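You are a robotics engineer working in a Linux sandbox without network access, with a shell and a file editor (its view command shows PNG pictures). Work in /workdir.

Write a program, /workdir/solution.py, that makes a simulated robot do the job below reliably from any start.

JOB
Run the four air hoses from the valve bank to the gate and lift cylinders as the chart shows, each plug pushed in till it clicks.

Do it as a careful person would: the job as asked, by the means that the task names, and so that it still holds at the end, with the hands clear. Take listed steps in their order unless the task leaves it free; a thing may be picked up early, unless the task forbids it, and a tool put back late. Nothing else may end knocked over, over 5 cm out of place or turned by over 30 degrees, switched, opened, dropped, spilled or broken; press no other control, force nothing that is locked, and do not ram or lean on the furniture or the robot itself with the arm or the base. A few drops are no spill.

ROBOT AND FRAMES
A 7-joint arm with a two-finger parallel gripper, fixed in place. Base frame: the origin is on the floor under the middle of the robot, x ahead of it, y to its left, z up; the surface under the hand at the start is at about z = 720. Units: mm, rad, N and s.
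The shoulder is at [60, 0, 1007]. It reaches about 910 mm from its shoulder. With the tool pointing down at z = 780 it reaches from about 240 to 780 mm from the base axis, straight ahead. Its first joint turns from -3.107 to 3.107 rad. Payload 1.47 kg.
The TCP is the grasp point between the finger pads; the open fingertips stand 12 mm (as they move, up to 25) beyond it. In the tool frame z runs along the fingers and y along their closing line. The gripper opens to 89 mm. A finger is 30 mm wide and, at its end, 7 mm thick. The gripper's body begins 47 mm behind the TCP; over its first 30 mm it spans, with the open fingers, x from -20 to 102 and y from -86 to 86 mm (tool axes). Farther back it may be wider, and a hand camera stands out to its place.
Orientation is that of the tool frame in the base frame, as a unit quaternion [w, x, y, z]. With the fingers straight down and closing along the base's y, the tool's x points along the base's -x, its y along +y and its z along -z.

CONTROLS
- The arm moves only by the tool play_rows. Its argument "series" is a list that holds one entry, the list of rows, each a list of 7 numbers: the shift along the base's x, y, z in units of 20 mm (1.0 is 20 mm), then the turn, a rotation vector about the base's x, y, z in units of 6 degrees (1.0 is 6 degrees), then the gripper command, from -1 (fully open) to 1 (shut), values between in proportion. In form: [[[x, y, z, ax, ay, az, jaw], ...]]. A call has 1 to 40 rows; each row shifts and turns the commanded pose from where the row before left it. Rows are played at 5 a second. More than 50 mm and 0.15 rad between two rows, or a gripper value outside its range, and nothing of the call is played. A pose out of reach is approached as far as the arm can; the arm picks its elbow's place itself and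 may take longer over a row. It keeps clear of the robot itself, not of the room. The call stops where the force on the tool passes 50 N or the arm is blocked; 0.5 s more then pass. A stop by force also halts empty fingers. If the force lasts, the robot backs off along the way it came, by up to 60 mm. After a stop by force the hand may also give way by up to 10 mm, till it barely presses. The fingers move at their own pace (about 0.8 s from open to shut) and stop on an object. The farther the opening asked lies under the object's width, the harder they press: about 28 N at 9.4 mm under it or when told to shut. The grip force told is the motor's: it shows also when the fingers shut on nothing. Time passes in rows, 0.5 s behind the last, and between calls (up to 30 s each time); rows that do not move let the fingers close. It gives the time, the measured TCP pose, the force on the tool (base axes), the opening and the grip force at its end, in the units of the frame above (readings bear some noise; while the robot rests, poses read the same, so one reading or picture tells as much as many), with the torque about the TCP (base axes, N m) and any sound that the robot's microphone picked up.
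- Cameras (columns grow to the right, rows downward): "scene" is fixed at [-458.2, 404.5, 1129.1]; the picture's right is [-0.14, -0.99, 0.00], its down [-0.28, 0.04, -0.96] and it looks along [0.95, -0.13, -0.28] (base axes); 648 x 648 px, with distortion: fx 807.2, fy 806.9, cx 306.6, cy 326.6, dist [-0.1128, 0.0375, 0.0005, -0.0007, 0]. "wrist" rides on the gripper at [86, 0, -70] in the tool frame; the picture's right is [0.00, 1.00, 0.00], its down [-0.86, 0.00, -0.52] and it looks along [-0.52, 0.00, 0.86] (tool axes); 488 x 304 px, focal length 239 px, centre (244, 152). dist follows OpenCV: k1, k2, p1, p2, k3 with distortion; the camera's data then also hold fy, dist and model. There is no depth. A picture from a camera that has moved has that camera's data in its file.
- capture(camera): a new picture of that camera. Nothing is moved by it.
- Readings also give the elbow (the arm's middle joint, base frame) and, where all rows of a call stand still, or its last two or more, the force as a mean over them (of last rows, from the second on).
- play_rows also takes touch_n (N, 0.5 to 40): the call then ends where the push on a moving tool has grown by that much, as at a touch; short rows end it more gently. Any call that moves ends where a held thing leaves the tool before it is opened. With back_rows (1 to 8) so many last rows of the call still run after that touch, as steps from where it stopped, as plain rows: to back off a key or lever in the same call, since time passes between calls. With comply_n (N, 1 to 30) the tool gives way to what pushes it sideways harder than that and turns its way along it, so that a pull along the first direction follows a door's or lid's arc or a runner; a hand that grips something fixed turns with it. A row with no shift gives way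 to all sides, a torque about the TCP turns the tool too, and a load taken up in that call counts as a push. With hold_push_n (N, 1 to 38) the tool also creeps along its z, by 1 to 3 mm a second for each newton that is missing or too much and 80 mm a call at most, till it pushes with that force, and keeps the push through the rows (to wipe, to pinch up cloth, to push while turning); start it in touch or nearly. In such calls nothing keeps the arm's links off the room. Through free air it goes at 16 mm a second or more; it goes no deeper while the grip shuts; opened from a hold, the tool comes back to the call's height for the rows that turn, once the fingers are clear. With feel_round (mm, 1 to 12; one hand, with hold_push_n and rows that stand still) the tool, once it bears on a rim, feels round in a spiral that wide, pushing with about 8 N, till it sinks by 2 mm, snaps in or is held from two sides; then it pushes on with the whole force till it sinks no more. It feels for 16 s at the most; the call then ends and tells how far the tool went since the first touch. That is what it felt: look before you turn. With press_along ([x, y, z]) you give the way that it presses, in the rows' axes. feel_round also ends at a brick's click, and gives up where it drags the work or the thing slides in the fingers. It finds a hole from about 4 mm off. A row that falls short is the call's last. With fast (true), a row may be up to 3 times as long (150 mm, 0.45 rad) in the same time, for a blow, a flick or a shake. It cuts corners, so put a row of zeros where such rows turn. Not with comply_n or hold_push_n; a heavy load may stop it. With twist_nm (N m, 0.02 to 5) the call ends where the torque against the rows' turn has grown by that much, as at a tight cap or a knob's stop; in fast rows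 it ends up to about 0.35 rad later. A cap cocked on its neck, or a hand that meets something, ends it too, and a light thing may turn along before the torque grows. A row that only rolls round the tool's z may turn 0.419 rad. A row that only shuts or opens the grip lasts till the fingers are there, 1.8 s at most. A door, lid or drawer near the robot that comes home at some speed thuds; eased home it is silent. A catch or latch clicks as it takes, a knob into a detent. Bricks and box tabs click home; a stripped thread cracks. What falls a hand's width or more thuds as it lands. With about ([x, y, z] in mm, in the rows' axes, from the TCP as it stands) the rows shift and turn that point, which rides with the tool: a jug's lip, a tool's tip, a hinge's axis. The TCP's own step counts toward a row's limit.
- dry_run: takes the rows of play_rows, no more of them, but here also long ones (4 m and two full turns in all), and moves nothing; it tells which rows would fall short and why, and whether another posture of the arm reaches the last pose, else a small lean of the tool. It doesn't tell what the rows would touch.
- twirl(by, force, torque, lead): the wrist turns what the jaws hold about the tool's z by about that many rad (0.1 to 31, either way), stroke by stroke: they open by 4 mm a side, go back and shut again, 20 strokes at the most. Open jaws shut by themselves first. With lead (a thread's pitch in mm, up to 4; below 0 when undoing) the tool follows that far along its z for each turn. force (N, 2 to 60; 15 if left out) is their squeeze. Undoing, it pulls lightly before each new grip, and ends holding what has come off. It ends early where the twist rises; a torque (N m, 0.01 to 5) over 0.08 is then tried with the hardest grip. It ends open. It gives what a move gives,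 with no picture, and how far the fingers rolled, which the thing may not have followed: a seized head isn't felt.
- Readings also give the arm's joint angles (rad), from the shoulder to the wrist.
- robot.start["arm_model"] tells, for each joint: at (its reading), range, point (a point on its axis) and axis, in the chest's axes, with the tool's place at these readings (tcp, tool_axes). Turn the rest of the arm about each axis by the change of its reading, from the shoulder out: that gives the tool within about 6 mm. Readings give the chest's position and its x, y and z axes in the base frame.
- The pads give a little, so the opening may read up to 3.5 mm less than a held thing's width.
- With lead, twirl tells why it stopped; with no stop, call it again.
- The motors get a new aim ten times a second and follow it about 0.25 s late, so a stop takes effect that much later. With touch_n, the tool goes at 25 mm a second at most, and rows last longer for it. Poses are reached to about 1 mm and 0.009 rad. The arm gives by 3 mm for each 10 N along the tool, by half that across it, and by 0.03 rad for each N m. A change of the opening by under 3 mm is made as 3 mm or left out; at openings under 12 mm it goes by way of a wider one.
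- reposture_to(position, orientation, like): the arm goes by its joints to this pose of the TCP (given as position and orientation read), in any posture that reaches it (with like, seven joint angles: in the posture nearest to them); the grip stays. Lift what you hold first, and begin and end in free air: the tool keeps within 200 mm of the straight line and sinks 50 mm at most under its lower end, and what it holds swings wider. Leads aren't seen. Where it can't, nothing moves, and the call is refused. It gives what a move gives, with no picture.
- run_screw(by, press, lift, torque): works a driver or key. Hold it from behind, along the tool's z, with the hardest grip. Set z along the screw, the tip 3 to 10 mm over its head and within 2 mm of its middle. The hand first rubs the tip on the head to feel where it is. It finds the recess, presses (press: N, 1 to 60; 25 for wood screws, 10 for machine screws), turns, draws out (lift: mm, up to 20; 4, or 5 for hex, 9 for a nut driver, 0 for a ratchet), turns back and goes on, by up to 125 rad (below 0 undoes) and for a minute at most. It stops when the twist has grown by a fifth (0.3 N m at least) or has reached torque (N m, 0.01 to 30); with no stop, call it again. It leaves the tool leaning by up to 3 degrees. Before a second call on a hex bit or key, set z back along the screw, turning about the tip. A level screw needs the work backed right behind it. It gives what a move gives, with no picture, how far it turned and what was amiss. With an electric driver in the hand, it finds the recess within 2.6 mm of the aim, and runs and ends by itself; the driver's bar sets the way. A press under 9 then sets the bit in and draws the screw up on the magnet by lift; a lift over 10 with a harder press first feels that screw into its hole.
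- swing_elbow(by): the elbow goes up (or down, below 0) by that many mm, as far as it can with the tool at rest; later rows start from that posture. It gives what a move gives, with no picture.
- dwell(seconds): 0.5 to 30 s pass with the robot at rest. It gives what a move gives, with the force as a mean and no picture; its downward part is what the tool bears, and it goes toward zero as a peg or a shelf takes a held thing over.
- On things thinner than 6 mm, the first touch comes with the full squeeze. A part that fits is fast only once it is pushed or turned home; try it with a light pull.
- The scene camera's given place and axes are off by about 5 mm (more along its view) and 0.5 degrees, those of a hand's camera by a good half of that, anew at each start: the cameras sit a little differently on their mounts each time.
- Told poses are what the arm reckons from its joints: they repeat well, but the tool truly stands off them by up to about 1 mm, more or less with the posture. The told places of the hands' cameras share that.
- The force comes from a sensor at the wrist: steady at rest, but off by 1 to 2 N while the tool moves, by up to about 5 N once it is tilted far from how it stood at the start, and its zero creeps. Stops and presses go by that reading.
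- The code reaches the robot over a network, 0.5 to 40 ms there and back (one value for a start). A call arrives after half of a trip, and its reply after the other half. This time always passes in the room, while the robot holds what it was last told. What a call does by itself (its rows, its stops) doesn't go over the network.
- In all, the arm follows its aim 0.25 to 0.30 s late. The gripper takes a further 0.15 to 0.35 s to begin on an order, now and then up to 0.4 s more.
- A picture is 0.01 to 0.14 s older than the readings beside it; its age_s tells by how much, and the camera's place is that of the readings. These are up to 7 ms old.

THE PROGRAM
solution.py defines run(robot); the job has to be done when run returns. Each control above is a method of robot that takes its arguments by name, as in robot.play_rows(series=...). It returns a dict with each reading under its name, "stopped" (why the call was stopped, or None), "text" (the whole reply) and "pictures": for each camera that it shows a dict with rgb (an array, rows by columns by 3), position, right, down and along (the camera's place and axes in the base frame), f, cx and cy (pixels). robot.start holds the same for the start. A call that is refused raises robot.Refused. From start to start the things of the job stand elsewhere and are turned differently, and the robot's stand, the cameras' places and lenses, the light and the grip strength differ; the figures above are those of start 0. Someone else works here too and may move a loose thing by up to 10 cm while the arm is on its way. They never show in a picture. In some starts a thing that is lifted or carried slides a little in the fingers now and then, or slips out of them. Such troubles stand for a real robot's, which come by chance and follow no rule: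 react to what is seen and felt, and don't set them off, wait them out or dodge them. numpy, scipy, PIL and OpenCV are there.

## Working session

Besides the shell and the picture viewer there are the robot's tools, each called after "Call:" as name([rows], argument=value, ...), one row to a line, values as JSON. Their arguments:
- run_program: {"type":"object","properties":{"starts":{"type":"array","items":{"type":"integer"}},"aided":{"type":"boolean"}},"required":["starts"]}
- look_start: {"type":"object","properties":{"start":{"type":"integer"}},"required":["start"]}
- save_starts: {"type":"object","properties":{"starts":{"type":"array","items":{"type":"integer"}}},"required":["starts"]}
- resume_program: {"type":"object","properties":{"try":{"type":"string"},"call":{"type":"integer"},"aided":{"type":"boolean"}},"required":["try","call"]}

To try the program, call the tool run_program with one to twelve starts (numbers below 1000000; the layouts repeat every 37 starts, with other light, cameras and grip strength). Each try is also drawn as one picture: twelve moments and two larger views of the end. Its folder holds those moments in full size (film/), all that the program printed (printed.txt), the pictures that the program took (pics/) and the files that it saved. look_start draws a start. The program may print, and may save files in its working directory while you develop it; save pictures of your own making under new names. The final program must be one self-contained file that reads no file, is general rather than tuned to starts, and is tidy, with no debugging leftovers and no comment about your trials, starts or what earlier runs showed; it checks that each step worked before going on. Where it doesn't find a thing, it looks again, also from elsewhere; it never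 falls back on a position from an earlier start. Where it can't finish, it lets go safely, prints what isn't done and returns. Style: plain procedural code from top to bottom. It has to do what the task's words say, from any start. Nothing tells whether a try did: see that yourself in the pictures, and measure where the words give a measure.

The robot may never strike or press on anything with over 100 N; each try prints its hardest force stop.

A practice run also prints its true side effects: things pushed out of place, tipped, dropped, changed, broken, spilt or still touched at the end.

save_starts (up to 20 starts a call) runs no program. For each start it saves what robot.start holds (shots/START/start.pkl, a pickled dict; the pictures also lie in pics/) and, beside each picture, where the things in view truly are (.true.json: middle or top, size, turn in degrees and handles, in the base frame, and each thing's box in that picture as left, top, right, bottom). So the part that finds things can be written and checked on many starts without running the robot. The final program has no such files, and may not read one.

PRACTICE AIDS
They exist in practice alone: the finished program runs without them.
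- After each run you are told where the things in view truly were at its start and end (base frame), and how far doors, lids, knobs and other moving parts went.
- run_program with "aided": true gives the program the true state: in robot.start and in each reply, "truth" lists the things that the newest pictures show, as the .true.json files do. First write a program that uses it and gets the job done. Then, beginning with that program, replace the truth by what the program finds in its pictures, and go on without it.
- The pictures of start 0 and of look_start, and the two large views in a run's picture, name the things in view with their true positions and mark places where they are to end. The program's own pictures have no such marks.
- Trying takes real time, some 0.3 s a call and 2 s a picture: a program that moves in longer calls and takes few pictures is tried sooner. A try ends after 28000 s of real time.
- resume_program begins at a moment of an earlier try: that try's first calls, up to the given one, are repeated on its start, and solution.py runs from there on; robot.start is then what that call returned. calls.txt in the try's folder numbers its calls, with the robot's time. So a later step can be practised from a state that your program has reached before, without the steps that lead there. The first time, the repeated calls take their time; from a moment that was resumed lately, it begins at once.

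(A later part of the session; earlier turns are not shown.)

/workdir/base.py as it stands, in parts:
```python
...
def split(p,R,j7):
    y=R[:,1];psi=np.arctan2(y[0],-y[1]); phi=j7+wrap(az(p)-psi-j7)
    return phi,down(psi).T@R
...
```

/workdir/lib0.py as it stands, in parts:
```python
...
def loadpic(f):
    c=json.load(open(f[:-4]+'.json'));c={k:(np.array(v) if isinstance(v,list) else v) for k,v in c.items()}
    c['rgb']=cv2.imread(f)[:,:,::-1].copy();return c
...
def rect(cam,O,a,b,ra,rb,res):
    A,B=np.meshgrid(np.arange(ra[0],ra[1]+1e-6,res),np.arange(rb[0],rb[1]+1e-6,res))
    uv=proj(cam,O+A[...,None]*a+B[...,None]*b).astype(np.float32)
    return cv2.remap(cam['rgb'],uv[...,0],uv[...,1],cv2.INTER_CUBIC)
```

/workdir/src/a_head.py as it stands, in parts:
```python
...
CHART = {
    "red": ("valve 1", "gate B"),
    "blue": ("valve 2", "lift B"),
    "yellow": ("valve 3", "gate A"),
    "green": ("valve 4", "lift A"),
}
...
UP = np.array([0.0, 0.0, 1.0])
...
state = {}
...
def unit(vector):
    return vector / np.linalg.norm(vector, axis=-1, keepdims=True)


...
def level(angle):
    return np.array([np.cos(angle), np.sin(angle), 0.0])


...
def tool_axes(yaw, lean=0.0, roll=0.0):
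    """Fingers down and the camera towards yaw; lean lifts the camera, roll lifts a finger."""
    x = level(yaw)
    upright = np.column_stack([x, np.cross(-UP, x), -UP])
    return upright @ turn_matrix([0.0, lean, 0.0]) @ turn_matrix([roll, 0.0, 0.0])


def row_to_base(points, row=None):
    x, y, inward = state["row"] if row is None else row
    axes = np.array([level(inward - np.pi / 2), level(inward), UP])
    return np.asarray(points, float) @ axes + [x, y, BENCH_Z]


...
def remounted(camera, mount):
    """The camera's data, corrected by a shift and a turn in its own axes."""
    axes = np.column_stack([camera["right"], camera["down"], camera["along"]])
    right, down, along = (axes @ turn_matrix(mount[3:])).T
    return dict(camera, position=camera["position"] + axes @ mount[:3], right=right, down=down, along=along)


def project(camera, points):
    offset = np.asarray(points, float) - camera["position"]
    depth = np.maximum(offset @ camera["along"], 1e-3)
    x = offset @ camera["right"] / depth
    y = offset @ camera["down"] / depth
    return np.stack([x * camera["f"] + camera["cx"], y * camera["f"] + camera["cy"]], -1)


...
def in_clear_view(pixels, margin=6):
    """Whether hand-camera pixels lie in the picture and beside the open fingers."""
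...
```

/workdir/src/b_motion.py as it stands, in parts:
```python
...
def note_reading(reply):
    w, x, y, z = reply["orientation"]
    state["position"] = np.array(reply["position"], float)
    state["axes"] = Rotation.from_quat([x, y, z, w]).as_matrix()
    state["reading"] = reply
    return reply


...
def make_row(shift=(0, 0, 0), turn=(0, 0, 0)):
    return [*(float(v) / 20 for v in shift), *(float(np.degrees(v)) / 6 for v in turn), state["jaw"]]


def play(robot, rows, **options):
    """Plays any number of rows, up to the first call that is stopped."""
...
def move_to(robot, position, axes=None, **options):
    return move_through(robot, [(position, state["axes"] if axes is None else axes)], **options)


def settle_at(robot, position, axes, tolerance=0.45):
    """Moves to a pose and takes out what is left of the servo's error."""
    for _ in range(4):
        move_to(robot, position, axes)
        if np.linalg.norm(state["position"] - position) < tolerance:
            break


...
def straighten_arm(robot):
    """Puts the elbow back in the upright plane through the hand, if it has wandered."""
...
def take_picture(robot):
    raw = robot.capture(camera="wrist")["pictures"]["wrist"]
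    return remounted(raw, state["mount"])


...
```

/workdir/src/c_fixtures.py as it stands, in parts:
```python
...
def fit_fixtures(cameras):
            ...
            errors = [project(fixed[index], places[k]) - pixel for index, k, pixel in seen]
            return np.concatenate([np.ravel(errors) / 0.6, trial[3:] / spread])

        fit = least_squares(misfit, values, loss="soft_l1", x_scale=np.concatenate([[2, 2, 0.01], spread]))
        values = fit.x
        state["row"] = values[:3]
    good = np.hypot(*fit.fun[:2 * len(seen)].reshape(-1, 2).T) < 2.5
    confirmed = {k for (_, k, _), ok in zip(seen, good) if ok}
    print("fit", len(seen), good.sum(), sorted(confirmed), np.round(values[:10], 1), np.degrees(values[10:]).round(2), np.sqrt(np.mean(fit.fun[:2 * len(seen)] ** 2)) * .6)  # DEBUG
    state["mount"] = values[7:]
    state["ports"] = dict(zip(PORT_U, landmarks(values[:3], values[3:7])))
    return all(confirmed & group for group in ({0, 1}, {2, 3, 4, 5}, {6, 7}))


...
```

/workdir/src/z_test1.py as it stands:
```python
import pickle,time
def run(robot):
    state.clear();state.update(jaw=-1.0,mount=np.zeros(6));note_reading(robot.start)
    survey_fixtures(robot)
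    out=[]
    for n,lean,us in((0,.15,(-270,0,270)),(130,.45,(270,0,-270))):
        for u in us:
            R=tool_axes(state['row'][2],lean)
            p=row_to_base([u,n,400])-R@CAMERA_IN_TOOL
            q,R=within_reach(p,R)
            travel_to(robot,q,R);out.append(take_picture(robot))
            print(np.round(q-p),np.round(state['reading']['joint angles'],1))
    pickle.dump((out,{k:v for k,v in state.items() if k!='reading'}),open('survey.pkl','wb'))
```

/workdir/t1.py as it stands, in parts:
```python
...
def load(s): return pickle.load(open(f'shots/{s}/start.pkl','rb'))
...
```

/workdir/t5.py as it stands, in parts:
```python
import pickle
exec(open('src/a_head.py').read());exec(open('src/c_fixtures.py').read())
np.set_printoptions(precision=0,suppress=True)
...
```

Call:
run_program(starts=[5,25])

```text
start 5: the program ran to its end; ended at 51 s after 29 calls; force stops 0; side effects: none; picture: runs/008_start5/film.png
truly, at the start (base frame, mm): red air hose middle [480.0, 369.0, 724.0]; red hose plug middle [295.0, 548.0, 728.0], turned -171.0 degrees; red hose plug middle [665.0, 190.0, 728.0], turned -159.0 degrees; blue air hose middle [288.0, 199.0, 724.0]; blue hose plug middle [106.0, 382.0, 728.0], turned 72.0 degrees; blue hose plug middle [471.0, 17.0, 728.0], turned -146.0 degrees; yellow air hose middle [580.0, 385.0, 724.0]; yellow hose plug middle [381.0, 549.0, 728.0], turned -147.0 degrees; yellow hose plug middle [779.0, 220.0, 728.0], turned 158.0 degrees; green air hose middle [521.0, 70.0, 724.0]; green hose plug middle [342.0, 256.0, 728.0], turned 138.0 degrees; green hose plug middle [700.0, -116.0, 728.0], turned -156.0 degrees
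truly, at the end (base frame, mm): red air hose middle [480.0, 369.0, 724.0]; red hose plug middle [295.0, 548.0, 728.0], turned -171.0 degrees; red hose plug middle [665.0, 190.0, 728.0], turned -159.0 degrees; blue air hose middle [288.0, 199.0, 724.0]; blue hose plug middle [106.0, 382.0, 728.0], turned 72.0 degrees; blue hose plug middle [471.0, 17.0, 728.0], turned -146.0 degrees; yellow air hose middle [580.0, 385.0, 724.0]; yellow hose plug middle [381.0, 549.0, 728.0], turned -147.0 degrees; yellow hose plug middle [779.0, 220.0, 728.0], turned 158.0 degrees; green air hose middle [521.0, 70.0, 724.0]; green hose plug middle [342.0, 256.0, 728.0], turned 138.0 degrees; green hose plug middle [700.0, -116.0, 728.0], turned -156.0 degrees; hose chart middle [719.0, 508.0, 853.0], turned -43.0 degrees
fit 26 26 [0, 1, 2, 3, 4, 5, 6, 7, 8, 9, 10, 11] [ 4.883e+02  2.181e+02  8.000e-01 -1.000e-01 -1.000e-01  3.000e-01
  1.000e-01  1.100e+00  1.800e+00  3.000e-01] [-0.41 -0.02  0.03] 0.10450419572889512
[0. 0. 0.] [ 0.6 -0.4  0.4  2.2  0.2  1.1  0.2]
[0. 0. 0.] [ 0.4 -0.3 -0.   2.2  0.1  1.1 -0.4]
[0. 0. 0.] [ 0.2  0.2 -0.3  1.6  0.2  1.2 -1. ]
[0. 0. 0.] [ 0.2  0.5 -0.2  1.4  0.4  1.  -0.9]
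[0. 0. 0.] [ 0.5 -0.  -0.1  2.1  0.2  0.7 -0.4]
[0. 0. 0.] [ 0.7 -0.   0.3  2.1 -0.2  0.7  0.4]

start 25: the program ran to its end; ended at 34 s after 24 calls; force stops 0; side effects: none; picture: runs/008_start25/film.png
truly, at the start (base frame, mm): red air hose middle [527.0, -402.0, 725.0]; red hose plug middle [495.0, -146.0, 728.0], turned -172.0 degrees; red hose plug middle [558.0, -659.0, 728.0], turned 7.0 degrees; blue air hose middle [250.0, -431.0, 724.0]; blue hose plug middle [221.0, -178.0, 728.0], turned -172.0 degrees; blue hose plug middle [222.0, -686.0, 728.0], turned 153.0 degrees; yellow air hose middle [520.0, -321.0, 724.0]; yellow hose plug middle [538.0, -64.0, 728.0], turned 159.0 degrees; yellow hose plug middle [487.0, -577.0, 728.0], turned 137.0 degrees; green air hose middle [320.0, -338.0, 724.0]; green hose plug middle [330.0, -80.0, 728.0], turned 152.0 degrees; green hose plug middle [309.0, -596.0, 728.0], turned 159.0 degrees
truly, at the end (base frame, mm): red air hose middle [527.0, -402.0, 725.0]; red hose plug middle [495.0, -146.0, 728.0], turned -172.0 degrees; red hose plug middle [558.0, -659.0, 728.0], turned 7.0 degrees; blue air hose middle [250.0, -431.0, 724.0]; blue hose plug middle [221.0, -178.0, 728.0], turned -172.0 degrees; blue hose plug middle [222.0, -686.0, 728.0], turned 153.0 degrees; yellow air hose middle [520.0, -321.0, 724.0]; yellow hose plug middle [538.0, -64.0, 728.0], turned 159.0 degrees; yellow hose plug middle [487.0, -577.0, 728.0], turned 137.0 degrees; green air hose middle [320.0, -338.0, 724.0]; green hose plug middle [330.0, -80.0, 728.0], turned 152.0 degrees; green hose plug middle [309.0, -596.0, 728.0], turned 159.0 degrees
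fit 24 24 [0, 1, 2, 3, 4, 5, 6, 7, 8, 9, 10, 11] [ 4.003e+02 -3.400e+02  0.000e+00  1.000e-01  1.000e-01  4.000e-01
  4.000e-01  2.200e+00  1.700e+00 -1.300e+00] [-0.16 -0.11  0.03] 0.17050644906507686
[0. 0. 0.] [ 0.4 -1.  -0.4  2.5 -0.4  1.4  0.1]
[0. 0. 0.] [ 0.5 -0.8 -1.1  2.1 -0.6  1.4 -0.4]
[-8. 18.  0.] [ 1.4 -0.9 -1.8  1.  -0.8  1.6 -0.8]
[-17.  25.   0.] [ 1.5 -1.1 -1.8  0.9 -0.8  1.3 -0.7]
[0. 0. 0.] [ 0.9 -0.8 -1.4  2.  -0.7  1.  -0.2]
[0. 0. 0.] [ 0.8 -0.7 -0.8  2.5 -0.7  0.8  0.3]
```

```bash
cd /workdir; python3 - <<'E'
s=open('src/z_test1.py').read()
s=s.replace("print(np.round(q-p),np.round(state['reading']['joint angles'],1))","straighten_arm(robot);log(np.round(q-p),np.round(state['reading']['joint angles'],1))")
s="def log(*a):\n    print(*a,file=open('log.txt','a'))\nnp.set_printoptions(precision=1,suppress=True,linewidth=200)\n"+s
open('src/z_test1.py','w').write(s)
s=open('src/c_fixtures.py').read().replace('print("fit"','log("fit"');open('src/c_fixtures.py','w').write(s)
E
cat src/a_head.py src/b_motion.py src/c_fixtures.py src/z_test1.py > solution.py
```

```text
(no output)
```

Call:
run_program(starts=[2,3,8,9,13,14,17,20,26,34])

```text
start 2: the program ran to its end; ended at 48 s after 27 calls; force stops 0; side effects: none; picture: runs/009_start2/film.png
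truly, at the start (base frame, mm): red air hose middle [634.0, 260.0, 724.0]; red hose plug middle [445.0, 435.0, 728.0], turned 62.0 degrees; red hose plug middle [819.0, 83.0, 728.0], turned 93.0 degrees; blue air hose middle [388.0, 192.0, 724.0]; blue hose plug middle [197.0, 365.0, 728.0], turned 70.0 degrees; blue hose plug middle [579.0, 18.0, 728.0], turned -144.0 degrees; yellow air hose middle [610.0, 360.0, 725.0]; yellow hose plug middle [440.0, 542.0, 728.0], turned -120.0 degrees; yellow hose plug middle [691.0, 125.0, 728.0], turned -9.0 degrees; green air hose middle [509.0, 38.0, 724.0]; green hose plug middle [327.0, 221.0, 728.0], turned 141.0 degrees; green hose plug middle [690.0, -145.0, 728.0], turned -157.0 degrees; hose chart middle [775.0, 405.0, 853.0], turned -48.0 degrees
truly, at the end (base frame, mm): red air hose middle [634.0, 260.0, 724.0]; red hose plug middle [445.0, 435.0, 728.0], turned 62.0 degrees; red hose plug middle [819.0, 83.0, 728.0], turned 93.0 degrees; blue air hose middle [388.0, 192.0, 724.0]; blue hose plug middle [197.0, 365.0, 728.0], turned 70.0 degrees; blue hose plug middle [579.0, 18.0, 728.0], turned -144.0 degrees; yellow air hose middle [610.0, 360.0, 725.0]; yellow hose plug middle [440.0, 542.0, 728.0], turned -120.0 degrees; yellow hose plug middle [691.0, 125.0, 728.0], turned -9.0 degrees; green air hose middle [509.0, 38.0, 724.0]; green hose plug middle [327.0, 221.0, 728.0], turned 141.0 degrees; green hose plug middle [690.0, -145.0, 728.0], turned -157.0 degrees; hose chart middle [775.0, 405.0, 853.0], turned -48.0 degrees

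start 3: the program ran to its end; ended at 37 s after 25 calls; force stops 0; side effects: none; picture: runs/009_start3/film.png
truly, at the start (base frame, mm): red air hose middle [690.0, 144.0, 724.0]; red hose plug middle [511.0, 330.0, 728.0], turned -178.0 degrees; red hose plug middle [883.0, -26.0, 728.0], turned -135.0 degrees; blue air hose middle [416.0, 179.0, 725.0]; blue hose plug middle [264.0, 385.0, 728.0], turned 43.0 degrees; blue hose plug middle [514.0, -55.0, 728.0], turned -151.0 degrees; yellow air hose middle [648.0, 173.0, 727.0]; yellow hose plug middle [547.0, 398.0, 728.0], turned -138.0 degrees; yellow hose plug middle [630.0, -71.0, 735.0], turned -14.0 degrees; green air hose middle [476.0, 54.0, 724.0]; green hose plug middle [285.0, 225.0, 728.0], turned 73.0 degrees; green hose plug middle [666.0, -118.0, 728.0], turned 51.0 degrees; hose chart middle [835.0, 353.0, 853.0], turned -50.0 degrees
truly, at the end (base frame, mm): red air hose middle [690.0, 144.0, 724.0]; red hose plug middle [511.0, 330.0, 728.0], turned -178.0 degrees; red hose plug middle [883.0, -26.0, 728.0], turned -135.0 degrees; blue air hose middle [416.0, 179.0, 725.0]; blue hose plug middle [264.0, 385.0, 728.0], turned 43.0 degrees; blue hose plug middle [514.0, -55.0, 728.0], turned -151.0 degrees; yellow air hose middle [648.0, 173.0, 727.0]; yellow hose plug middle [547.0, 398.0, 728.0], turned -138.0 degrees; yellow hose plug middle [630.0, -71.0, 735.0], turned -14.0 degrees; green air hose middle [476.0, 54.0, 724.0]; green hose plug middle [285.0, 225.0, 728.0], turned 73.0 degrees; green hose plug middle [666.0, -118.0, 728.0], turned 51.0 degrees

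start 8: the program ran to its end; ended at 46 s after 26 calls; force stops 0; side effects: none; picture: runs/009_start8/film.png
truly, at the start (base frame, mm): red air hose middle [652.0, 205.0, 725.0]; red hose plug middle [472.0, 388.0, 729.0], turned -117.0 degrees; red hose plug middle [860.0, 56.0, 729.0], turned 37.0 degrees; blue air hose middle [500.0, 83.0, 725.0]; blue hose plug middle [355.0, 297.0, 729.0], turned -47.0 degrees; blue hose plug middle [650.0, -127.0, 729.0], turned -46.0 degrees; yellow air hose middle [695.0, 194.0, 727.0]; yellow hose plug middle [545.0, 404.0, 728.0], turned 30.0 degrees; yellow hose plug middle [861.0, -2.0, 728.0], turned -134.0 degrees; green air hose middle [427.0, 150.0, 726.0]; green hose plug middle [226.0, 293.0, 728.0], turned -138.0 degrees; green hose plug middle [670.0, 121.0, 729.0], turned 79.0 degrees; hose chart middle [773.0, 422.0, 853.0], turned -48.0 degrees
truly, at the end (base frame, mm): red air hose middle [652.0, 205.0, 725.0]; red hose plug middle [472.0, 388.0, 729.0], turned -117.0 degrees; red hose plug middle [860.0, 56.0, 729.0], turned 37.0 degrees; blue air hose middle [500.0, 83.0, 725.0]; blue hose plug middle [355.0, 297.0, 729.0], turned -47.0 degrees; blue hose plug middle [650.0, -127.0, 729.0], turned -46.0 degrees; yellow air hose middle [695.0, 194.0, 727.0]; yellow hose plug middle [545.0, 404.0, 728.0], turned 30.0 degrees; yellow hose plug middle [861.0, -2.0, 728.0], turned -134.0 degrees; green air hose middle [427.0, 150.0, 726.0]; green hose plug middle [226.0, 293.0, 728.0], turned -138.0 degrees; green hose plug middle [670.0, 121.0, 729.0], turned 79.0 degrees; hose chart middle [773.0, 422.0, 853.0], turned -48.0 degrees

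start 9: the program ran to its end; ended at 46 s after 27 calls; force stops 0; side effects: none; picture: runs/009_start9/film.png
truly, at the start (base frame, mm): red air hose middle [598.0, 244.0, 724.0]; red hose plug middle [409.0, 420.0, 728.0], turned -169.0 degrees; red hose plug middle [787.0, 68.0, 728.0], turned -158.0 degrees; blue air hose middle [343.0, 221.0, 724.0]; blue hose plug middle [210.0, 442.0, 728.0], turned 58.0 degrees; blue hose plug middle [477.0, 0.0, 728.0], turned -159.0 degrees; yellow air hose middle [605.0, 385.0, 727.0]; yellow hose plug middle [383.0, 517.0, 728.0], turned -121.0 degrees; yellow hose plug middle [831.0, 264.0, 729.0], turned 48.0 degrees; green air hose middle [459.0, 95.0, 724.0]; green hose plug middle [301.0, 299.0, 728.0], turned 175.0 degrees; green hose plug middle [617.0, -109.0, 728.0], turned -162.0 degrees
truly, at the end (base frame, mm): red air hose middle [598.0, 244.0, 724.0]; red hose plug middle [409.0, 420.0, 728.0], turned -169.0 degrees; red hose plug middle [787.0, 68.0, 728.0], turned -158.0 degrees; blue air hose middle [343.0, 221.0, 724.0]; blue hose plug middle [210.0, 442.0, 728.0], turned 58.0 degrees; blue hose plug middle [477.0, 0.0, 728.0], turned -159.0 degrees; yellow air hose middle [605.0, 385.0, 727.0]; yellow hose plug middle [383.0, 517.0, 728.0], turned -121.0 degrees; yellow hose plug middle [831.0, 264.0, 729.0], turned 48.0 degrees; green air hose middle [459.0, 95.0, 724.0]; green hose plug middle [301.0, 299.0, 728.0], turned 175.0 degrees; green hose plug middle [617.0, -109.0, 728.0], turned -162.0 degrees; hose chart middle [667.0, 511.0, 853.0], turned -52.0 degrees

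start 13: the program ran to its end; ended at 43 s after 26 calls; force stops 0; side effects: none; picture: runs/009_start13/film.png
truly, at the start (base frame, mm): red air hose middle [273.0, 603.0, 724.0]; red hose plug middle [15.0, 604.0, 728.0], turned -127.0 degrees; red hose plug middle [531.0, 603.0, 728.0], turned -115.0 degrees; blue air hose middle [254.0, 328.0, 724.0]; blue hose plug middle [-4.0, 332.0, 728.0], turned 116.0 degrees; blue hose plug middle [512.0, 324.0, 728.0], turned -102.0 degrees; yellow air hose middle [316.0, 665.0, 724.0]; yellow hose plug middle [58.0, 659.0, 728.0], turned -106.0 degrees; yellow hose plug middle [574.0, 671.0, 728.0], turned -161.0 degrees; green air hose middle [170.0, 423.0, 724.0]; green hose plug middle [-87.0, 415.0, 728.0], turned -174.0 degrees; green hose plug middle [428.0, 431.0, 728.0], turned -108.0 degrees
truly, at the end (base frame, mm): red air hose middle [273.0, 603.0, 724.0]; red hose plug middle [15.0, 604.0, 728.0], turned -127.0 degrees; red hose plug middle [531.0, 603.0, 728.0], turned -115.0 degrees; blue air hose middle [254.0, 328.0, 724.0]; blue hose plug middle [-4.0, 332.0, 728.0], turned 116.0 degrees; yellow air hose middle [316.0, 665.0, 724.0]; yellow hose plug middle [58.0, 659.0, 728.0], turned -106.0 degrees; yellow hose plug middle [574.0, 671.0, 728.0], turned -161.0 degrees; green air hose middle [170.0, 423.0, 724.0]; green hose plug middle [-87.0, 415.0, 728.0], turned -174.0 degrees; green hose plug middle [428.0, 431.0, 728.0], turned -108.0 degrees

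start 14: the program ran to its end; ended at 42 s after 26 calls; force stops 0; side effects: none; picture: runs/009_start14/film.png
truly, at the start (base frame, mm): red air hose middle [706.0, 155.0, 725.0]; red hose plug middle [543.0, 354.0, 729.0], turned 4.0 degrees; blue air hose middle [538.0, 90.0, 724.0]; blue hose plug middle [350.0, 267.0, 728.0], turned 74.0 degrees; blue hose plug middle [726.0, -86.0, 728.0], turned -144.0 degrees; yellow air hose middle [653.0, 248.0, 724.0]; yellow hose plug middle [448.0, 403.0, 728.0], turned -159.0 degrees; yellow hose plug middle [859.0, 92.0, 728.0], turned 163.0 degrees; green air hose middle [532.0, 38.0, 724.0]; green hose plug middle [346.0, 217.0, 728.0], turned 140.0 degrees; green hose plug middle [718.0, -141.0, 728.0], turned -153.0 degrees
truly, at the end (base frame, mm): red air hose middle [706.0, 155.0, 725.0]; red hose plug middle [543.0, 354.0, 729.0], turned 4.0 degrees; blue air hose middle [538.0, 90.0, 724.0]; blue hose plug middle [350.0, 267.0, 728.0], turned 74.0 degrees; blue hose plug middle [726.0, -86.0, 728.0], turned -144.0 degrees; yellow air hose middle [653.0, 248.0, 724.0]; yellow hose plug middle [448.0, 403.0, 728.0], turned -159.0 degrees; yellow hose plug middle [859.0, 92.0, 728.0], turned 163.0 degrees; green air hose middle [532.0, 38.0, 724.0]; green hose plug middle [346.0, 217.0, 728.0], turned 140.0 degrees; green hose plug middle [718.0, -141.0, 728.0], turned -153.0 degrees

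start 17: the program ran to its end; ended at 52 s after 29 calls; force stops 0; side effects: none; picture: runs/009_start17/film.png
truly, at the start (base frame, mm): red air hose middle [553.0, -242.0, 724.0]; red hose plug middle [521.0, 14.0, 728.0], turned -179.0 degrees; blue air hose middle [379.0, -75.0, 724.0]; blue hose plug middle [385.0, 182.0, 728.0], turned 29.0 degrees; blue hose plug middle [370.0, -333.0, 728.0], turned 165.0 degrees; yellow air hose middle [583.0, -133.0, 724.0]; yellow hose plug middle [538.0, 121.0, 728.0], turned 180.0 degrees; yellow hose plug middle [627.0, -388.0, 728.0], turned 68.0 degrees; green air hose middle [352.0, -255.0, 725.0]; green hose plug middle [406.0, -3.0, 729.0], turned -74.0 degrees
truly, at the end (base frame, mm): red air hose middle [553.0, -242.0, 724.0]; red hose plug middle [521.0, 14.0, 728.0], turned -179.0 degrees; blue air hose middle [379.0, -75.0, 724.0]; blue hose plug middle [385.0, 182.0, 728.0], turned 29.0 degrees; blue hose plug middle [370.0, -333.0, 728.0], turned 165.0 degrees; yellow air hose middle [583.0, -133.0, 724.0]; yellow hose plug middle [538.0, 121.0, 728.0], turned 180.0 degrees; green air hose middle [352.0, -255.0, 725.0]; green hose plug middle [406.0, -3.0, 729.0], turned -74.0 degrees; hose chart middle [811.0, -97.0, 853.0], turned -93.0 degrees

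start 20: the program ran to its end; ended at 44 s after 26 calls; force stops 0; side effects: none; picture: runs/009_start20/film.png
truly, at the start (base frame, mm): red air hose middle [671.0, 182.0, 762.0]; red hose plug middle [459.0, 254.0, 739.0], turned -56.0 degrees; red hose plug middle [877.0, 43.0, 728.0], turned 53.0 degrees; blue air hose middle [377.0, 145.0, 724.0]; blue hose plug middle [225.0, 354.0, 728.0], turned 61.0 degrees; blue hose plug middle [530.0, -63.0, 728.0], turned -154.0 degrees; yellow air hose middle [634.0, 261.0, 724.0]; yellow hose plug middle [475.0, 464.0, 728.0], turned -144.0 degrees; yellow hose plug middle [790.0, 56.0, 728.0], turned 172.0 degrees; green air hose middle [470.0, 122.0, 725.0]; green hose plug middle [259.0, 272.0, 729.0], turned 34.0 degrees; green hose plug middle [676.0, -33.0, 728.0], turned -127.0 degrees
truly, at the end (base frame, mm): red air hose middle [671.0, 182.0, 762.0]; red hose plug middle [459.0, 254.0, 739.0], turned -56.0 degrees; red hose plug middle [877.0, 43.0, 728.0], turned 53.0 degrees; blue air hose middle [377.0, 145.0, 724.0]; blue hose plug middle [225.0, 354.0, 728.0], turned 61.0 degrees; blue hose plug middle [530.0, -63.0, 728.0], turned -154.0 degrees; yellow air hose middle [634.0, 261.0, 724.0]; yellow hose plug middle [475.0, 464.0, 728.0], turned -144.0 degrees; yellow hose plug middle [790.0, 56.0, 728.0], turned 172.0 degrees; green air hose middle [470.0, 122.0, 725.0]; green hose plug middle [259.0, 272.0, 729.0], turned 34.0 degrees; green hose plug middle [676.0, -33.0, 728.0], turned -127.0 degrees

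start 26: the program ran to its end; ended at 38 s after 26 calls; force stops 0; side effects: none; picture: runs/009_start26/film.png
truly, at the start (base frame, mm): red air hose middle [673.0, 171.0, 724.0]; red hose plug middle [498.0, 361.0, 728.0], turned -174.0 degrees; red hose plug middle [848.0, -19.0, 728.0], turned -163.0 degrees; blue air hose middle [406.0, 162.0, 725.0]; blue hose plug middle [272.0, 382.0, 728.0], turned 33.0 degrees; blue hose plug middle [531.0, -63.0, 728.0], turned -153.0 degrees; yellow air hose middle [625.0, 283.0, 724.0]; yellow hose plug middle [429.0, 451.0, 728.0], turned -148.0 degrees; yellow hose plug middle [821.0, 114.0, 728.0], turned 157.0 degrees; green air hose middle [435.0, 130.0, 724.0]; green hose plug middle [625.0, -44.0, 728.0], turned 92.0 degrees
truly, at the end (base frame, mm): red air hose middle [673.0, 171.0, 724.0]; red hose plug middle [498.0, 361.0, 728.0], turned -174.0 degrees; red hose plug middle [848.0, -19.0, 728.0], turned -163.0 degrees; blue air hose middle [406.0, 162.0, 725.0]; blue hose plug middle [272.0, 382.0, 728.0], turned 33.0 degrees; blue hose plug middle [531.0, -63.0, 728.0], turned -153.0 degrees; yellow air hose middle [625.0, 283.0, 724.0]; yellow hose plug middle [429.0, 451.0, 728.0], turned -148.0 degrees; yellow hose plug middle [821.0, 114.0, 728.0], turned 157.0 degrees; green air hose middle [435.0, 130.0, 724.0]; green hose plug middle [245.0, 304.0, 728.0], turned 60.0 degrees; green hose plug middle [625.0, -44.0, 728.0], turned 92.0 degrees; hose chart middle [778.0, 373.0, 853.0], turned -52.0 degrees

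start 34: the program ran to its end; ended at 37 s after 25 calls; force stops 0; side effects: none; picture: runs/009_start34/film.png
truly, at the start (base frame, mm): red air hose middle [568.0, -439.0, 724.0]; red hose plug middle [588.0, -181.0, 728.0], turned 139.0 degrees; red hose plug middle [548.0, -696.0, 728.0], turned 150.0 degrees; blue air hose middle [352.0, -270.0, 724.0]; blue hose plug middle [280.0, -23.0, 728.0], turned 31.0 degrees; blue hose plug middle [407.0, -521.0, 728.0], turned 69.0 degrees; yellow air hose middle [640.0, -271.0, 724.0]; yellow hose plug middle [664.0, -14.0, 728.0], turned 157.0 degrees; yellow hose plug middle [616.0, -528.0, 728.0], turned 102.0 degrees; green air hose middle [348.0, -405.0, 725.0]; green hose plug middle [391.0, -157.0, 729.0], turned -45.0 degrees; green hose plug middle [366.0, -660.0, 728.0], turned -174.0 degrees
truly, at the end (base frame, mm): red air hose middle [568.0, -439.0, 724.0]; red hose plug middle [588.0, -181.0, 728.0], turned 139.0 degrees; red hose plug middle [548.0, -696.0, 728.0], turned 150.0 degrees; blue air hose middle [352.0, -270.0, 724.0]; blue hose plug middle [280.0, -23.0, 728.0], turned 31.0 degrees; yellow air hose middle [640.0, -271.0, 724.0]; yellow hose plug middle [664.0, -14.0, 728.0], turned 157.0 degrees; green air hose middle [348.0, -405.0, 725.0]; green hose plug middle [391.0, -157.0, 729.0], turned -45.0 degrees; green hose plug middle [366.0, -660.0, 728.0], turned -174.0 degrees; hose chart middle [787.0, -338.0, 853.0], turned -101.0 degrees
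```

```bash
cd /workdir; grep -h fit runs/009*/log.txt | cut -c1-12,52-; cat > t6.py <<'E'
import pickle,glob,numpy as np,cv2,sys
L=[]
for s,ks in ((3,(1,3)),(9,(2,4)),(20,(1,4)),(8,(1,3)),(14,(1,3)),(17,(0,5)),(26,(0,3)),(34,(2,3))):
    out,st=pickle.load(open(f'runs/009_start{s}/survey.pkl','rb'))
    for k in ks:
        im=out[k]['rgb'][:,:,::-1].copy();cv2.putText(im,f'{s}/{k}',(5,20),0,.6,(0,0,255),2);L.append(im)
cv2.imwrite('v/a.jpg',np.vstack([np.hstack(L[i:i+4]) for i in range(0,16,4)]),[1,93])
E
python3 t6.py
```

```text
fit 26 26 [039.4 498.6   1.6  -0.   -0.   -0.   -0.3  -0.9  -0.3   5.7] [-0.2  0.1  0. ] 0.12203207974032165
fit 24 24 [092.7 112.    0.8   0.2  -0.2   0.4  -0.1   0.8  -1.6  -0.5] [-0.2 -0.  -0. ] 0.17228621254686047
fit 26 26 [0448.7 -189.4    0.     0.1   -0.1    0.3   -0.4   -2.     1.1    5.3] [ 0.1  0.1 -0. ] 0.17667558723173607
fit 25 25 [023.3 185.    0.8   0.2  -0.2   0.2  -0.7  -3.    2.5  -1.6] [-0.1  0.1 -0.1] 0.38318117818242864
fit 25 25 [056.6 148.    0.8   0.3  -0.   -0.2   0.2   2.4  -3.7  -6.2] [ 0.1  0.  -0.2] 0.17149707446188758
fit 24 24 [057.4 149.4   0.8   0.1  -0.1   0.6  -0.   -0.1   1.7   2. ] [-0.1 -0.4 -0.2] 0.4239452119885619
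fit 24 24 [059.  148.1   0.8   0.3  -0.3   0.2  -0.9  -1.    2.2   1. ] [ 0.  -0.2 -0.1] 0.34303661863179413
fit 24 24 [0448.8 -339.9   -0.     0.4    0.1    0.4    0.3    0.4    0.8    0.5] [-0.5  0.2  0.1] 0.3151783440463803
fit 25 25 [023.4 182.7   0.8   0.1  -0.5   0.   -0.2  -2.2  -1.   -2. ] [-0.2  0.1 -0.1] 0.1767779058682992
fit 27 27 [087.2 220.1   0.8   0.1  -0.1   0.2   0.4  -0.5   0.1   0.4] [-0.1 -0.  -0.1] 0.14494740005871204
```

View /workdir/v/a.jpg

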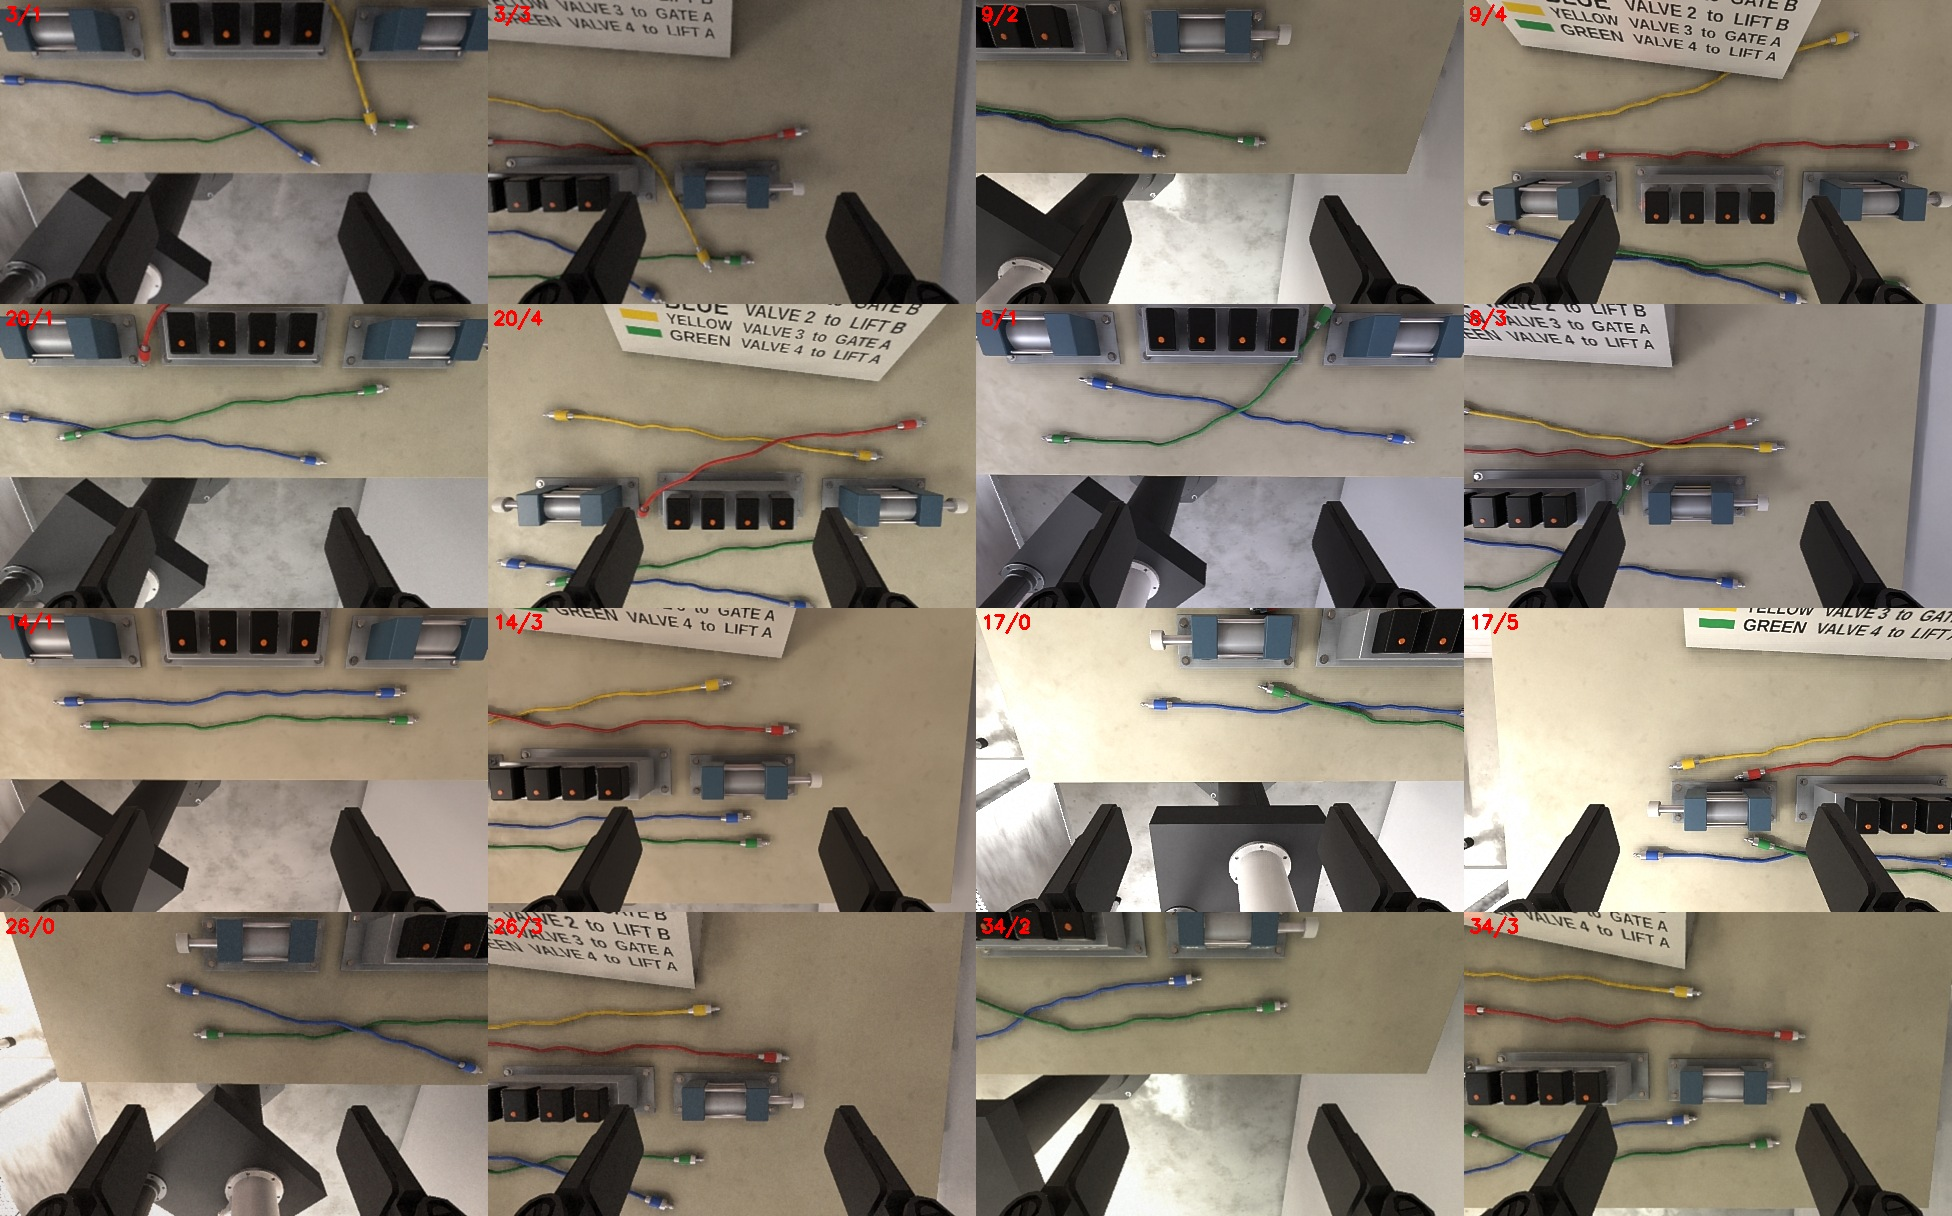

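```bash
cd /workdir; cat > dev.py <<'E'
import pickle,glob,json,sys,os
def log(*a): pass
for f in sorted(glob.glob('src/[a-y]_*.py')): exec(compile(open(f).read(),f,'exec'))
np.set_printoptions(precision=2,suppress=True,linewidth=200)
def truth(s):
    T={}
    for c in('scene','wrist'):
        for t in json.load(open(f'shots/{s%37}/pics/000_{c}.true.json'))['things']: T[(t['name'],tuple(t['centre']))]=t
    out=[]
    for (n,c),t in T.items():
        if n.endswith('plug'):
            h=[v for k,v in T.items() if k[0]==n.split()[0]+' air hose']
            c=np.array(c);cs=np.array(h[0]['corners']);e=cs[np.linalg.norm(cs-c,axis=1).argmin()]
            d=unit(c-e);out.append((n.split()[0],c-7*d,d))
    return out
E
cat > t7.py <<'E'
exec(open('dev.py').read())
for f in sorted(glob.glob('runs/00[89]*/survey.pkl')):
    s=int(f.split('start')[1].split('/')[0]);out,st=pickle.load(open(f,'rb'));state.update(st)
    D={k:[] for k in list(CHART)+['bench','teal','grey']}
    for c in out:
        im=c['rgb'].astype(float)
        P=[(k,p+UP*3) for k,p,d in truth(s)]+[('teal',row_to_base([u,25,70])) for u in(-290,-200,200,290)]+[('bench',row_to_base([u,n,0])) for u in(-400,-300,0,300,400) for n in(-190,-30,170)]
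        for k,p in P:
            uv=project(c,p)
            if in_clear_view(uv): D[k].append(im[int(round(uv[1])),int(round(uv[0]))])
    M={k:np.median(v,0) for k,v in D.items() if v}
    ch=lambda m:np.log((m[[0,2]]+10)/(m[1]+10))
    print(s,M['bench'].round(),*[f"{k[0]}{ch(M[k])-ch(M['bench'])}{(M[k].max()/M['bench'].max()):.1f}" for k in M if k!='bench'])
E
python3 t7.py
```

```text
25 [147. 131. 109.] r[0.92 0.07]1.0 b[-0.32  0.64]1.0 y[ 0.13 -0.92]1.1 g[-0.66 -0.34]0.8 t[-0.23  0.24]0.6
5 [165. 152. 127.] r[0.85 0.06]1.0 b[-0.38  0.67]0.9 y[ 0.12 -0.99]1.2 g[-0.66 -0.36]0.7 t[-0.24  0.23]0.6
13 [171. 158. 138.] r[0.95 0.08]0.9 b[-0.44  0.72]0.9 y[ 0.12 -1.04]1.2 g[-0.78 -0.4 ]0.7 t[-0.31  0.28]0.6
14 [173. 154. 127.] r[1.02 0.03]1.0 b[-0.42  0.72]0.8 y[ 0.15 -1.16]1.2 g[-0.75 -0.43]0.6 t[-0.27  0.27]0.5
17 [187. 177. 155.] r[0.93 0.04]0.9 b[-0.36  0.65]0.9 y[ 0.13 -1.07]1.2 g[-0.78 -0.45]0.8 t[-0.27  0.27]0.6
2 [156. 146. 126.] r[0.82 0.09]1.1 b[-0.39  0.67]1.1 y[ 0.13 -0.99]1.2 g[-0.67 -0.36]0.8 t[-0.28  0.28]0.6
20 [166. 156. 135.] r[0.84 0.05]1.0 b[-0.37  0.68]0.8 y[ 0.15 -1.09]1.1 g[-0.77 -0.43]0.8 t[-0.29  0.26]0.6
26 [141. 124. 103.] r[0.9  0.05]1.0 b[-0.34  0.66]0.8 y[ 0.12 -0.9 ]1.3 g[-0.64 -0.33]0.7 t[-0.23  0.26]0.5
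3 [133. 122. 106.] r[0.99 0.06]1.0 b[-0.38  0.66]1.0 y[ 0.14 -1.  ]1.2 g[-0.74 -0.4 ]0.7 t[-0.28  0.3 ]0.6
34 [144. 134. 108.] r[0.93 0.04]1.0 b[-0.38  0.67]0.8 y[ 0.13 -0.98]1.2 g[-0.66 -0.37]0.6 t[-0.23  0.26]0.5
8 [166. 156. 146.] r[1.01 0.05]1.0 b[-0.45  0.73]1.0 y[ 0.14 -1.06]1.1 g[-0.7  -0.37]0.6 t[-0.28  0.29]0.6
9 [138. 126. 105.] r[0.9  0.09]1.0 b[-0.41  0.7 ]0.9 y[ 0.12 -1.  ]1.2 g[-0.72 -0.35]0.7 t[-0.27  0.28]0.6
```

```bash
cd /workdir; cat > t8.py <<'E'
exec(open('dev.py').read())
from lib0 import loadpic,rect
h=np.r_[.19,.14,2.64,np.radians([-.35,-.09,-.33])]
c=remounted(loadpic('runs/006_start0/pics/061_wrist.png'),h)
G=np.array([602,27,728.]);d=unit(G-[585,41,728]);e=np.cross(UP,d)
def grid(im,ra,rb,res,step=5):
    im=im[:,:,::-1].copy()
    for x in range(-(-ra[0]//step)*step,ra[1],step):
        X=int((x-ra[0])/res);cv2.line(im,(X,0),(X,10),(0,0,255));cv2.putText(im,str(x),(X-8,22),0,.35,(0,0,255))
    for y in range(-(-rb[0]//step)*step,rb[1],step):
        Y=int((y-rb[0])/res);cv2.line(im,(0,Y),(10,Y),(0,0,255));cv2.putText(im,str(y),(12,Y+3),0,.35,(0,0,255))
    return im
ims=[]
G=np.array([527,48,728.]);d=level(-.87);e=np.cross(UP,d)
for f in('006_start0/pics/061','007_start0/pics/065'):
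    c=remounted(loadpic(f'runs/{f}_wrist.png'),h);ims.append(grid(rect(c,G,d,e,(-40,40),(-16,16),.1),(-40,40),(-16,16),.1))
c=remounted(loadpic('runs/006_start0/pics/016_wrist.png'),h)
G=np.array([602,27,728.]);d=unit(G-[585,41,728]);e=np.cross(UP,d)
ims.append(grid(rect(c,G,d,e,(-40,40),(-16,16),.1),(-40,40),(-16,16),.1))
A=np.vstack(ims)
state['row']=np.array([487.1,219.1,np.pi/4])
B=[(-126,126,-11,61,0,4),(-100,100,0,50,0,70)]+[(u-15,u+15,6,46,70,99) for u in(-69,-23,23,69)]
for s in(-1,1):
    B+=[(*sorted((s*a,s*b)),*r) for a,b,*r in[(156,334,-12,62,0,4),(184,216,0,50,0,70),(274,306,0,50,0,70),(350,368,12,38,29,55)]]
L=[]
for f in('004_start0/pics/011','004_start0/pics/014','004_start0/pics/020'):
    c=remounted(loadpic(f'runs/{f}_wrist.png'),h);im=cv2.resize(c['rgb'][:,:,::-1],None,fx=2,fy=2,interpolation=cv2.INTER_CUBIC)
    for b in B:
        V=np.array(list(itertools.product(b[:2],b[2:4],b[4:])));uv=(project(c,row_to_base(V))*2+.5).round().astype(int)
        for i in range(8):
            for j in(1,2,4):
                if not i&j: cv2.line(im,tuple(uv[i].tolist()),tuple(uv[i|j].tolist()),(0,0,255),1)
    L.append(im[60:380] if f[-2:]=='11' else im[160:480])
Bm=np.vstack(L);n=min(len(A),len(Bm))
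cv2.imwrite('v/a.jpg',np.hstack([A[:n],Bm[:n]]),[1,93])
E
python3 t8.py
```

```text
(no output)
```

View /workdir/v/a.jpg

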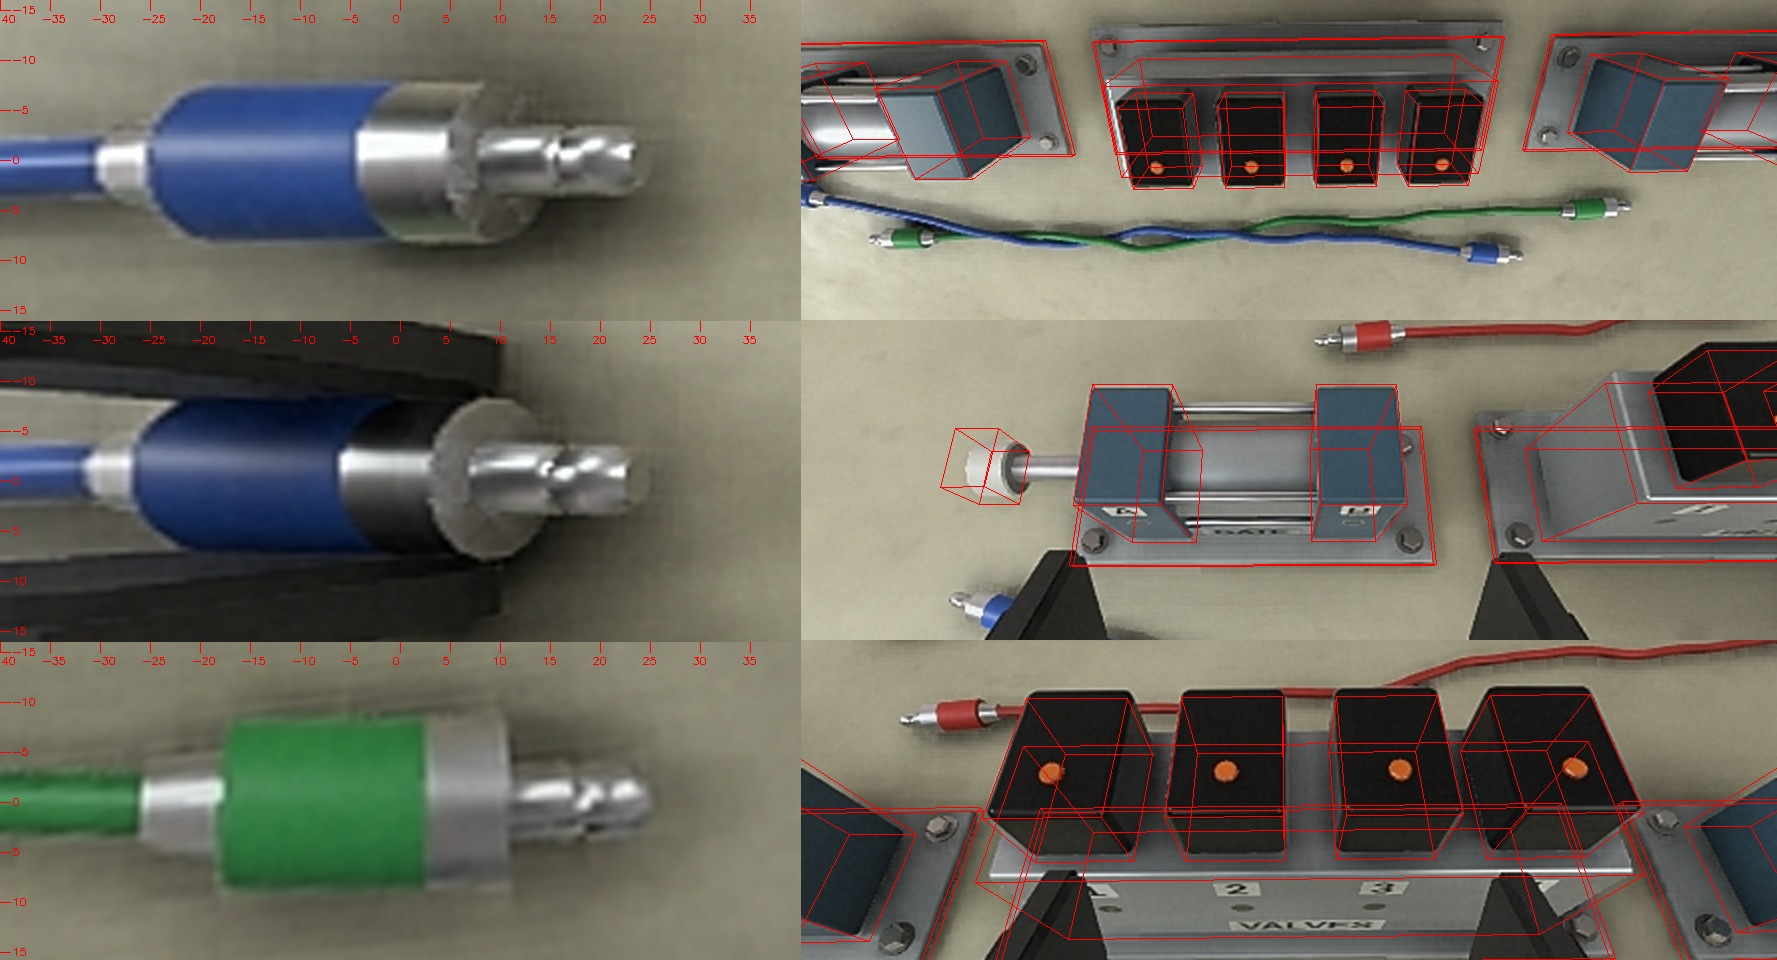

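```bash
cd /workdir; sed -n 1,14p runs/007_start0/calls.txt | tr '\n' ';'; tail -42 runs/007_start0/calls.txt | head -16 | tr '\n' ';'; cat > src/z_test2.py <<'E'
np.set_printoptions(precision=1,suppress=True,linewidth=200)
def log(*a): print(*a,file=open('log.txt','a'))
def run(robot):
    state.clear();state.update(jaw=1.0,mount=np.zeros(6));note_reading(robot.dwell(seconds=.5))
    state['row']=np.array([487.1,219.1,np.pi/4]);n=level(np.pi/4);u=level(-np.pi/4)
    P=np.array([692.53,14.52,762+17.8]);R=tool_axes(np.pi/4)
    def rep(tag):
        r=state['reading'];d=state['position']-P;F=np.array(r['wrist_force'])
        log(tag,np.array([d@u,d@n,d[2]]),np.array([F@u,F@n,F[2]]),r.get('heard'),(r['stopped'] or '')[:150],r['time'])
    for du,dz in((0,0),(1.5,0),(-1.5,0),(2.5,0),(-2.5,0),(0,1.5),(0,-1.5),(0,2.5),(0,-2.5),(3.5,0),(0,3.5)):
        settle_at(robot,P-n*39+u*du+UP*dz,R);rep(f'at {du},{dz}')
        play(robot,[make_row(n*1.0)]*24,touch_n=9);rep('  push')
        move_to(robot,state['position']-n*16,R,step=4)
    settle_at(robot,P-n*39+u*3+UP*3,R);rep('at 3,3')
    play(robot,[make_row(n*1.0)]*24,touch_n=3);rep('  touch')
    play(robot,[make_row()]*10,hold_push_n=24,feel_round=5,press_along=[float(v) for v in n]);rep('  feel');log(state['reading']['text'])
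    take_picture(robot)
    play(robot,[make_row(-n*.7)]*24,touch_n=28);rep('  pull')
E
cat src/a_head.py src/b_motion.py src/c_fixtures.py src/z_test2.py > solution.py
```

```text
1 2.4 s play_rows;2 2.4 s capture;3 3.9 s play_rows;4 4.0 s capture;5 5.9 s play_rows;6 5.9 s capture;7 7.1 s play_rows;8 7.1 s capture;9 9.1 s play_rows;10 9.2 s capture;11 16.3 s play_rows;12 16.4 s capture;13 17.9 s play_rows;14 18.0 s capture;43 63.2 s play_rows;44 64.6 s play_rows;45 68.0 s play_rows;46 68.7 s play_rows;47 69.8 s play_rows;48 70.8 s play_rows;49 70.8 s capture;50 71.8 s play_rows;51 73.1 s play_rows;52 74.8 s play_rows;53 74.9 s capture;54 75.9 s play_rows;55 75.9 s capture;56 78.9 s play_rows;57 78.9 s capture;58 79.9 s play_rows;
```

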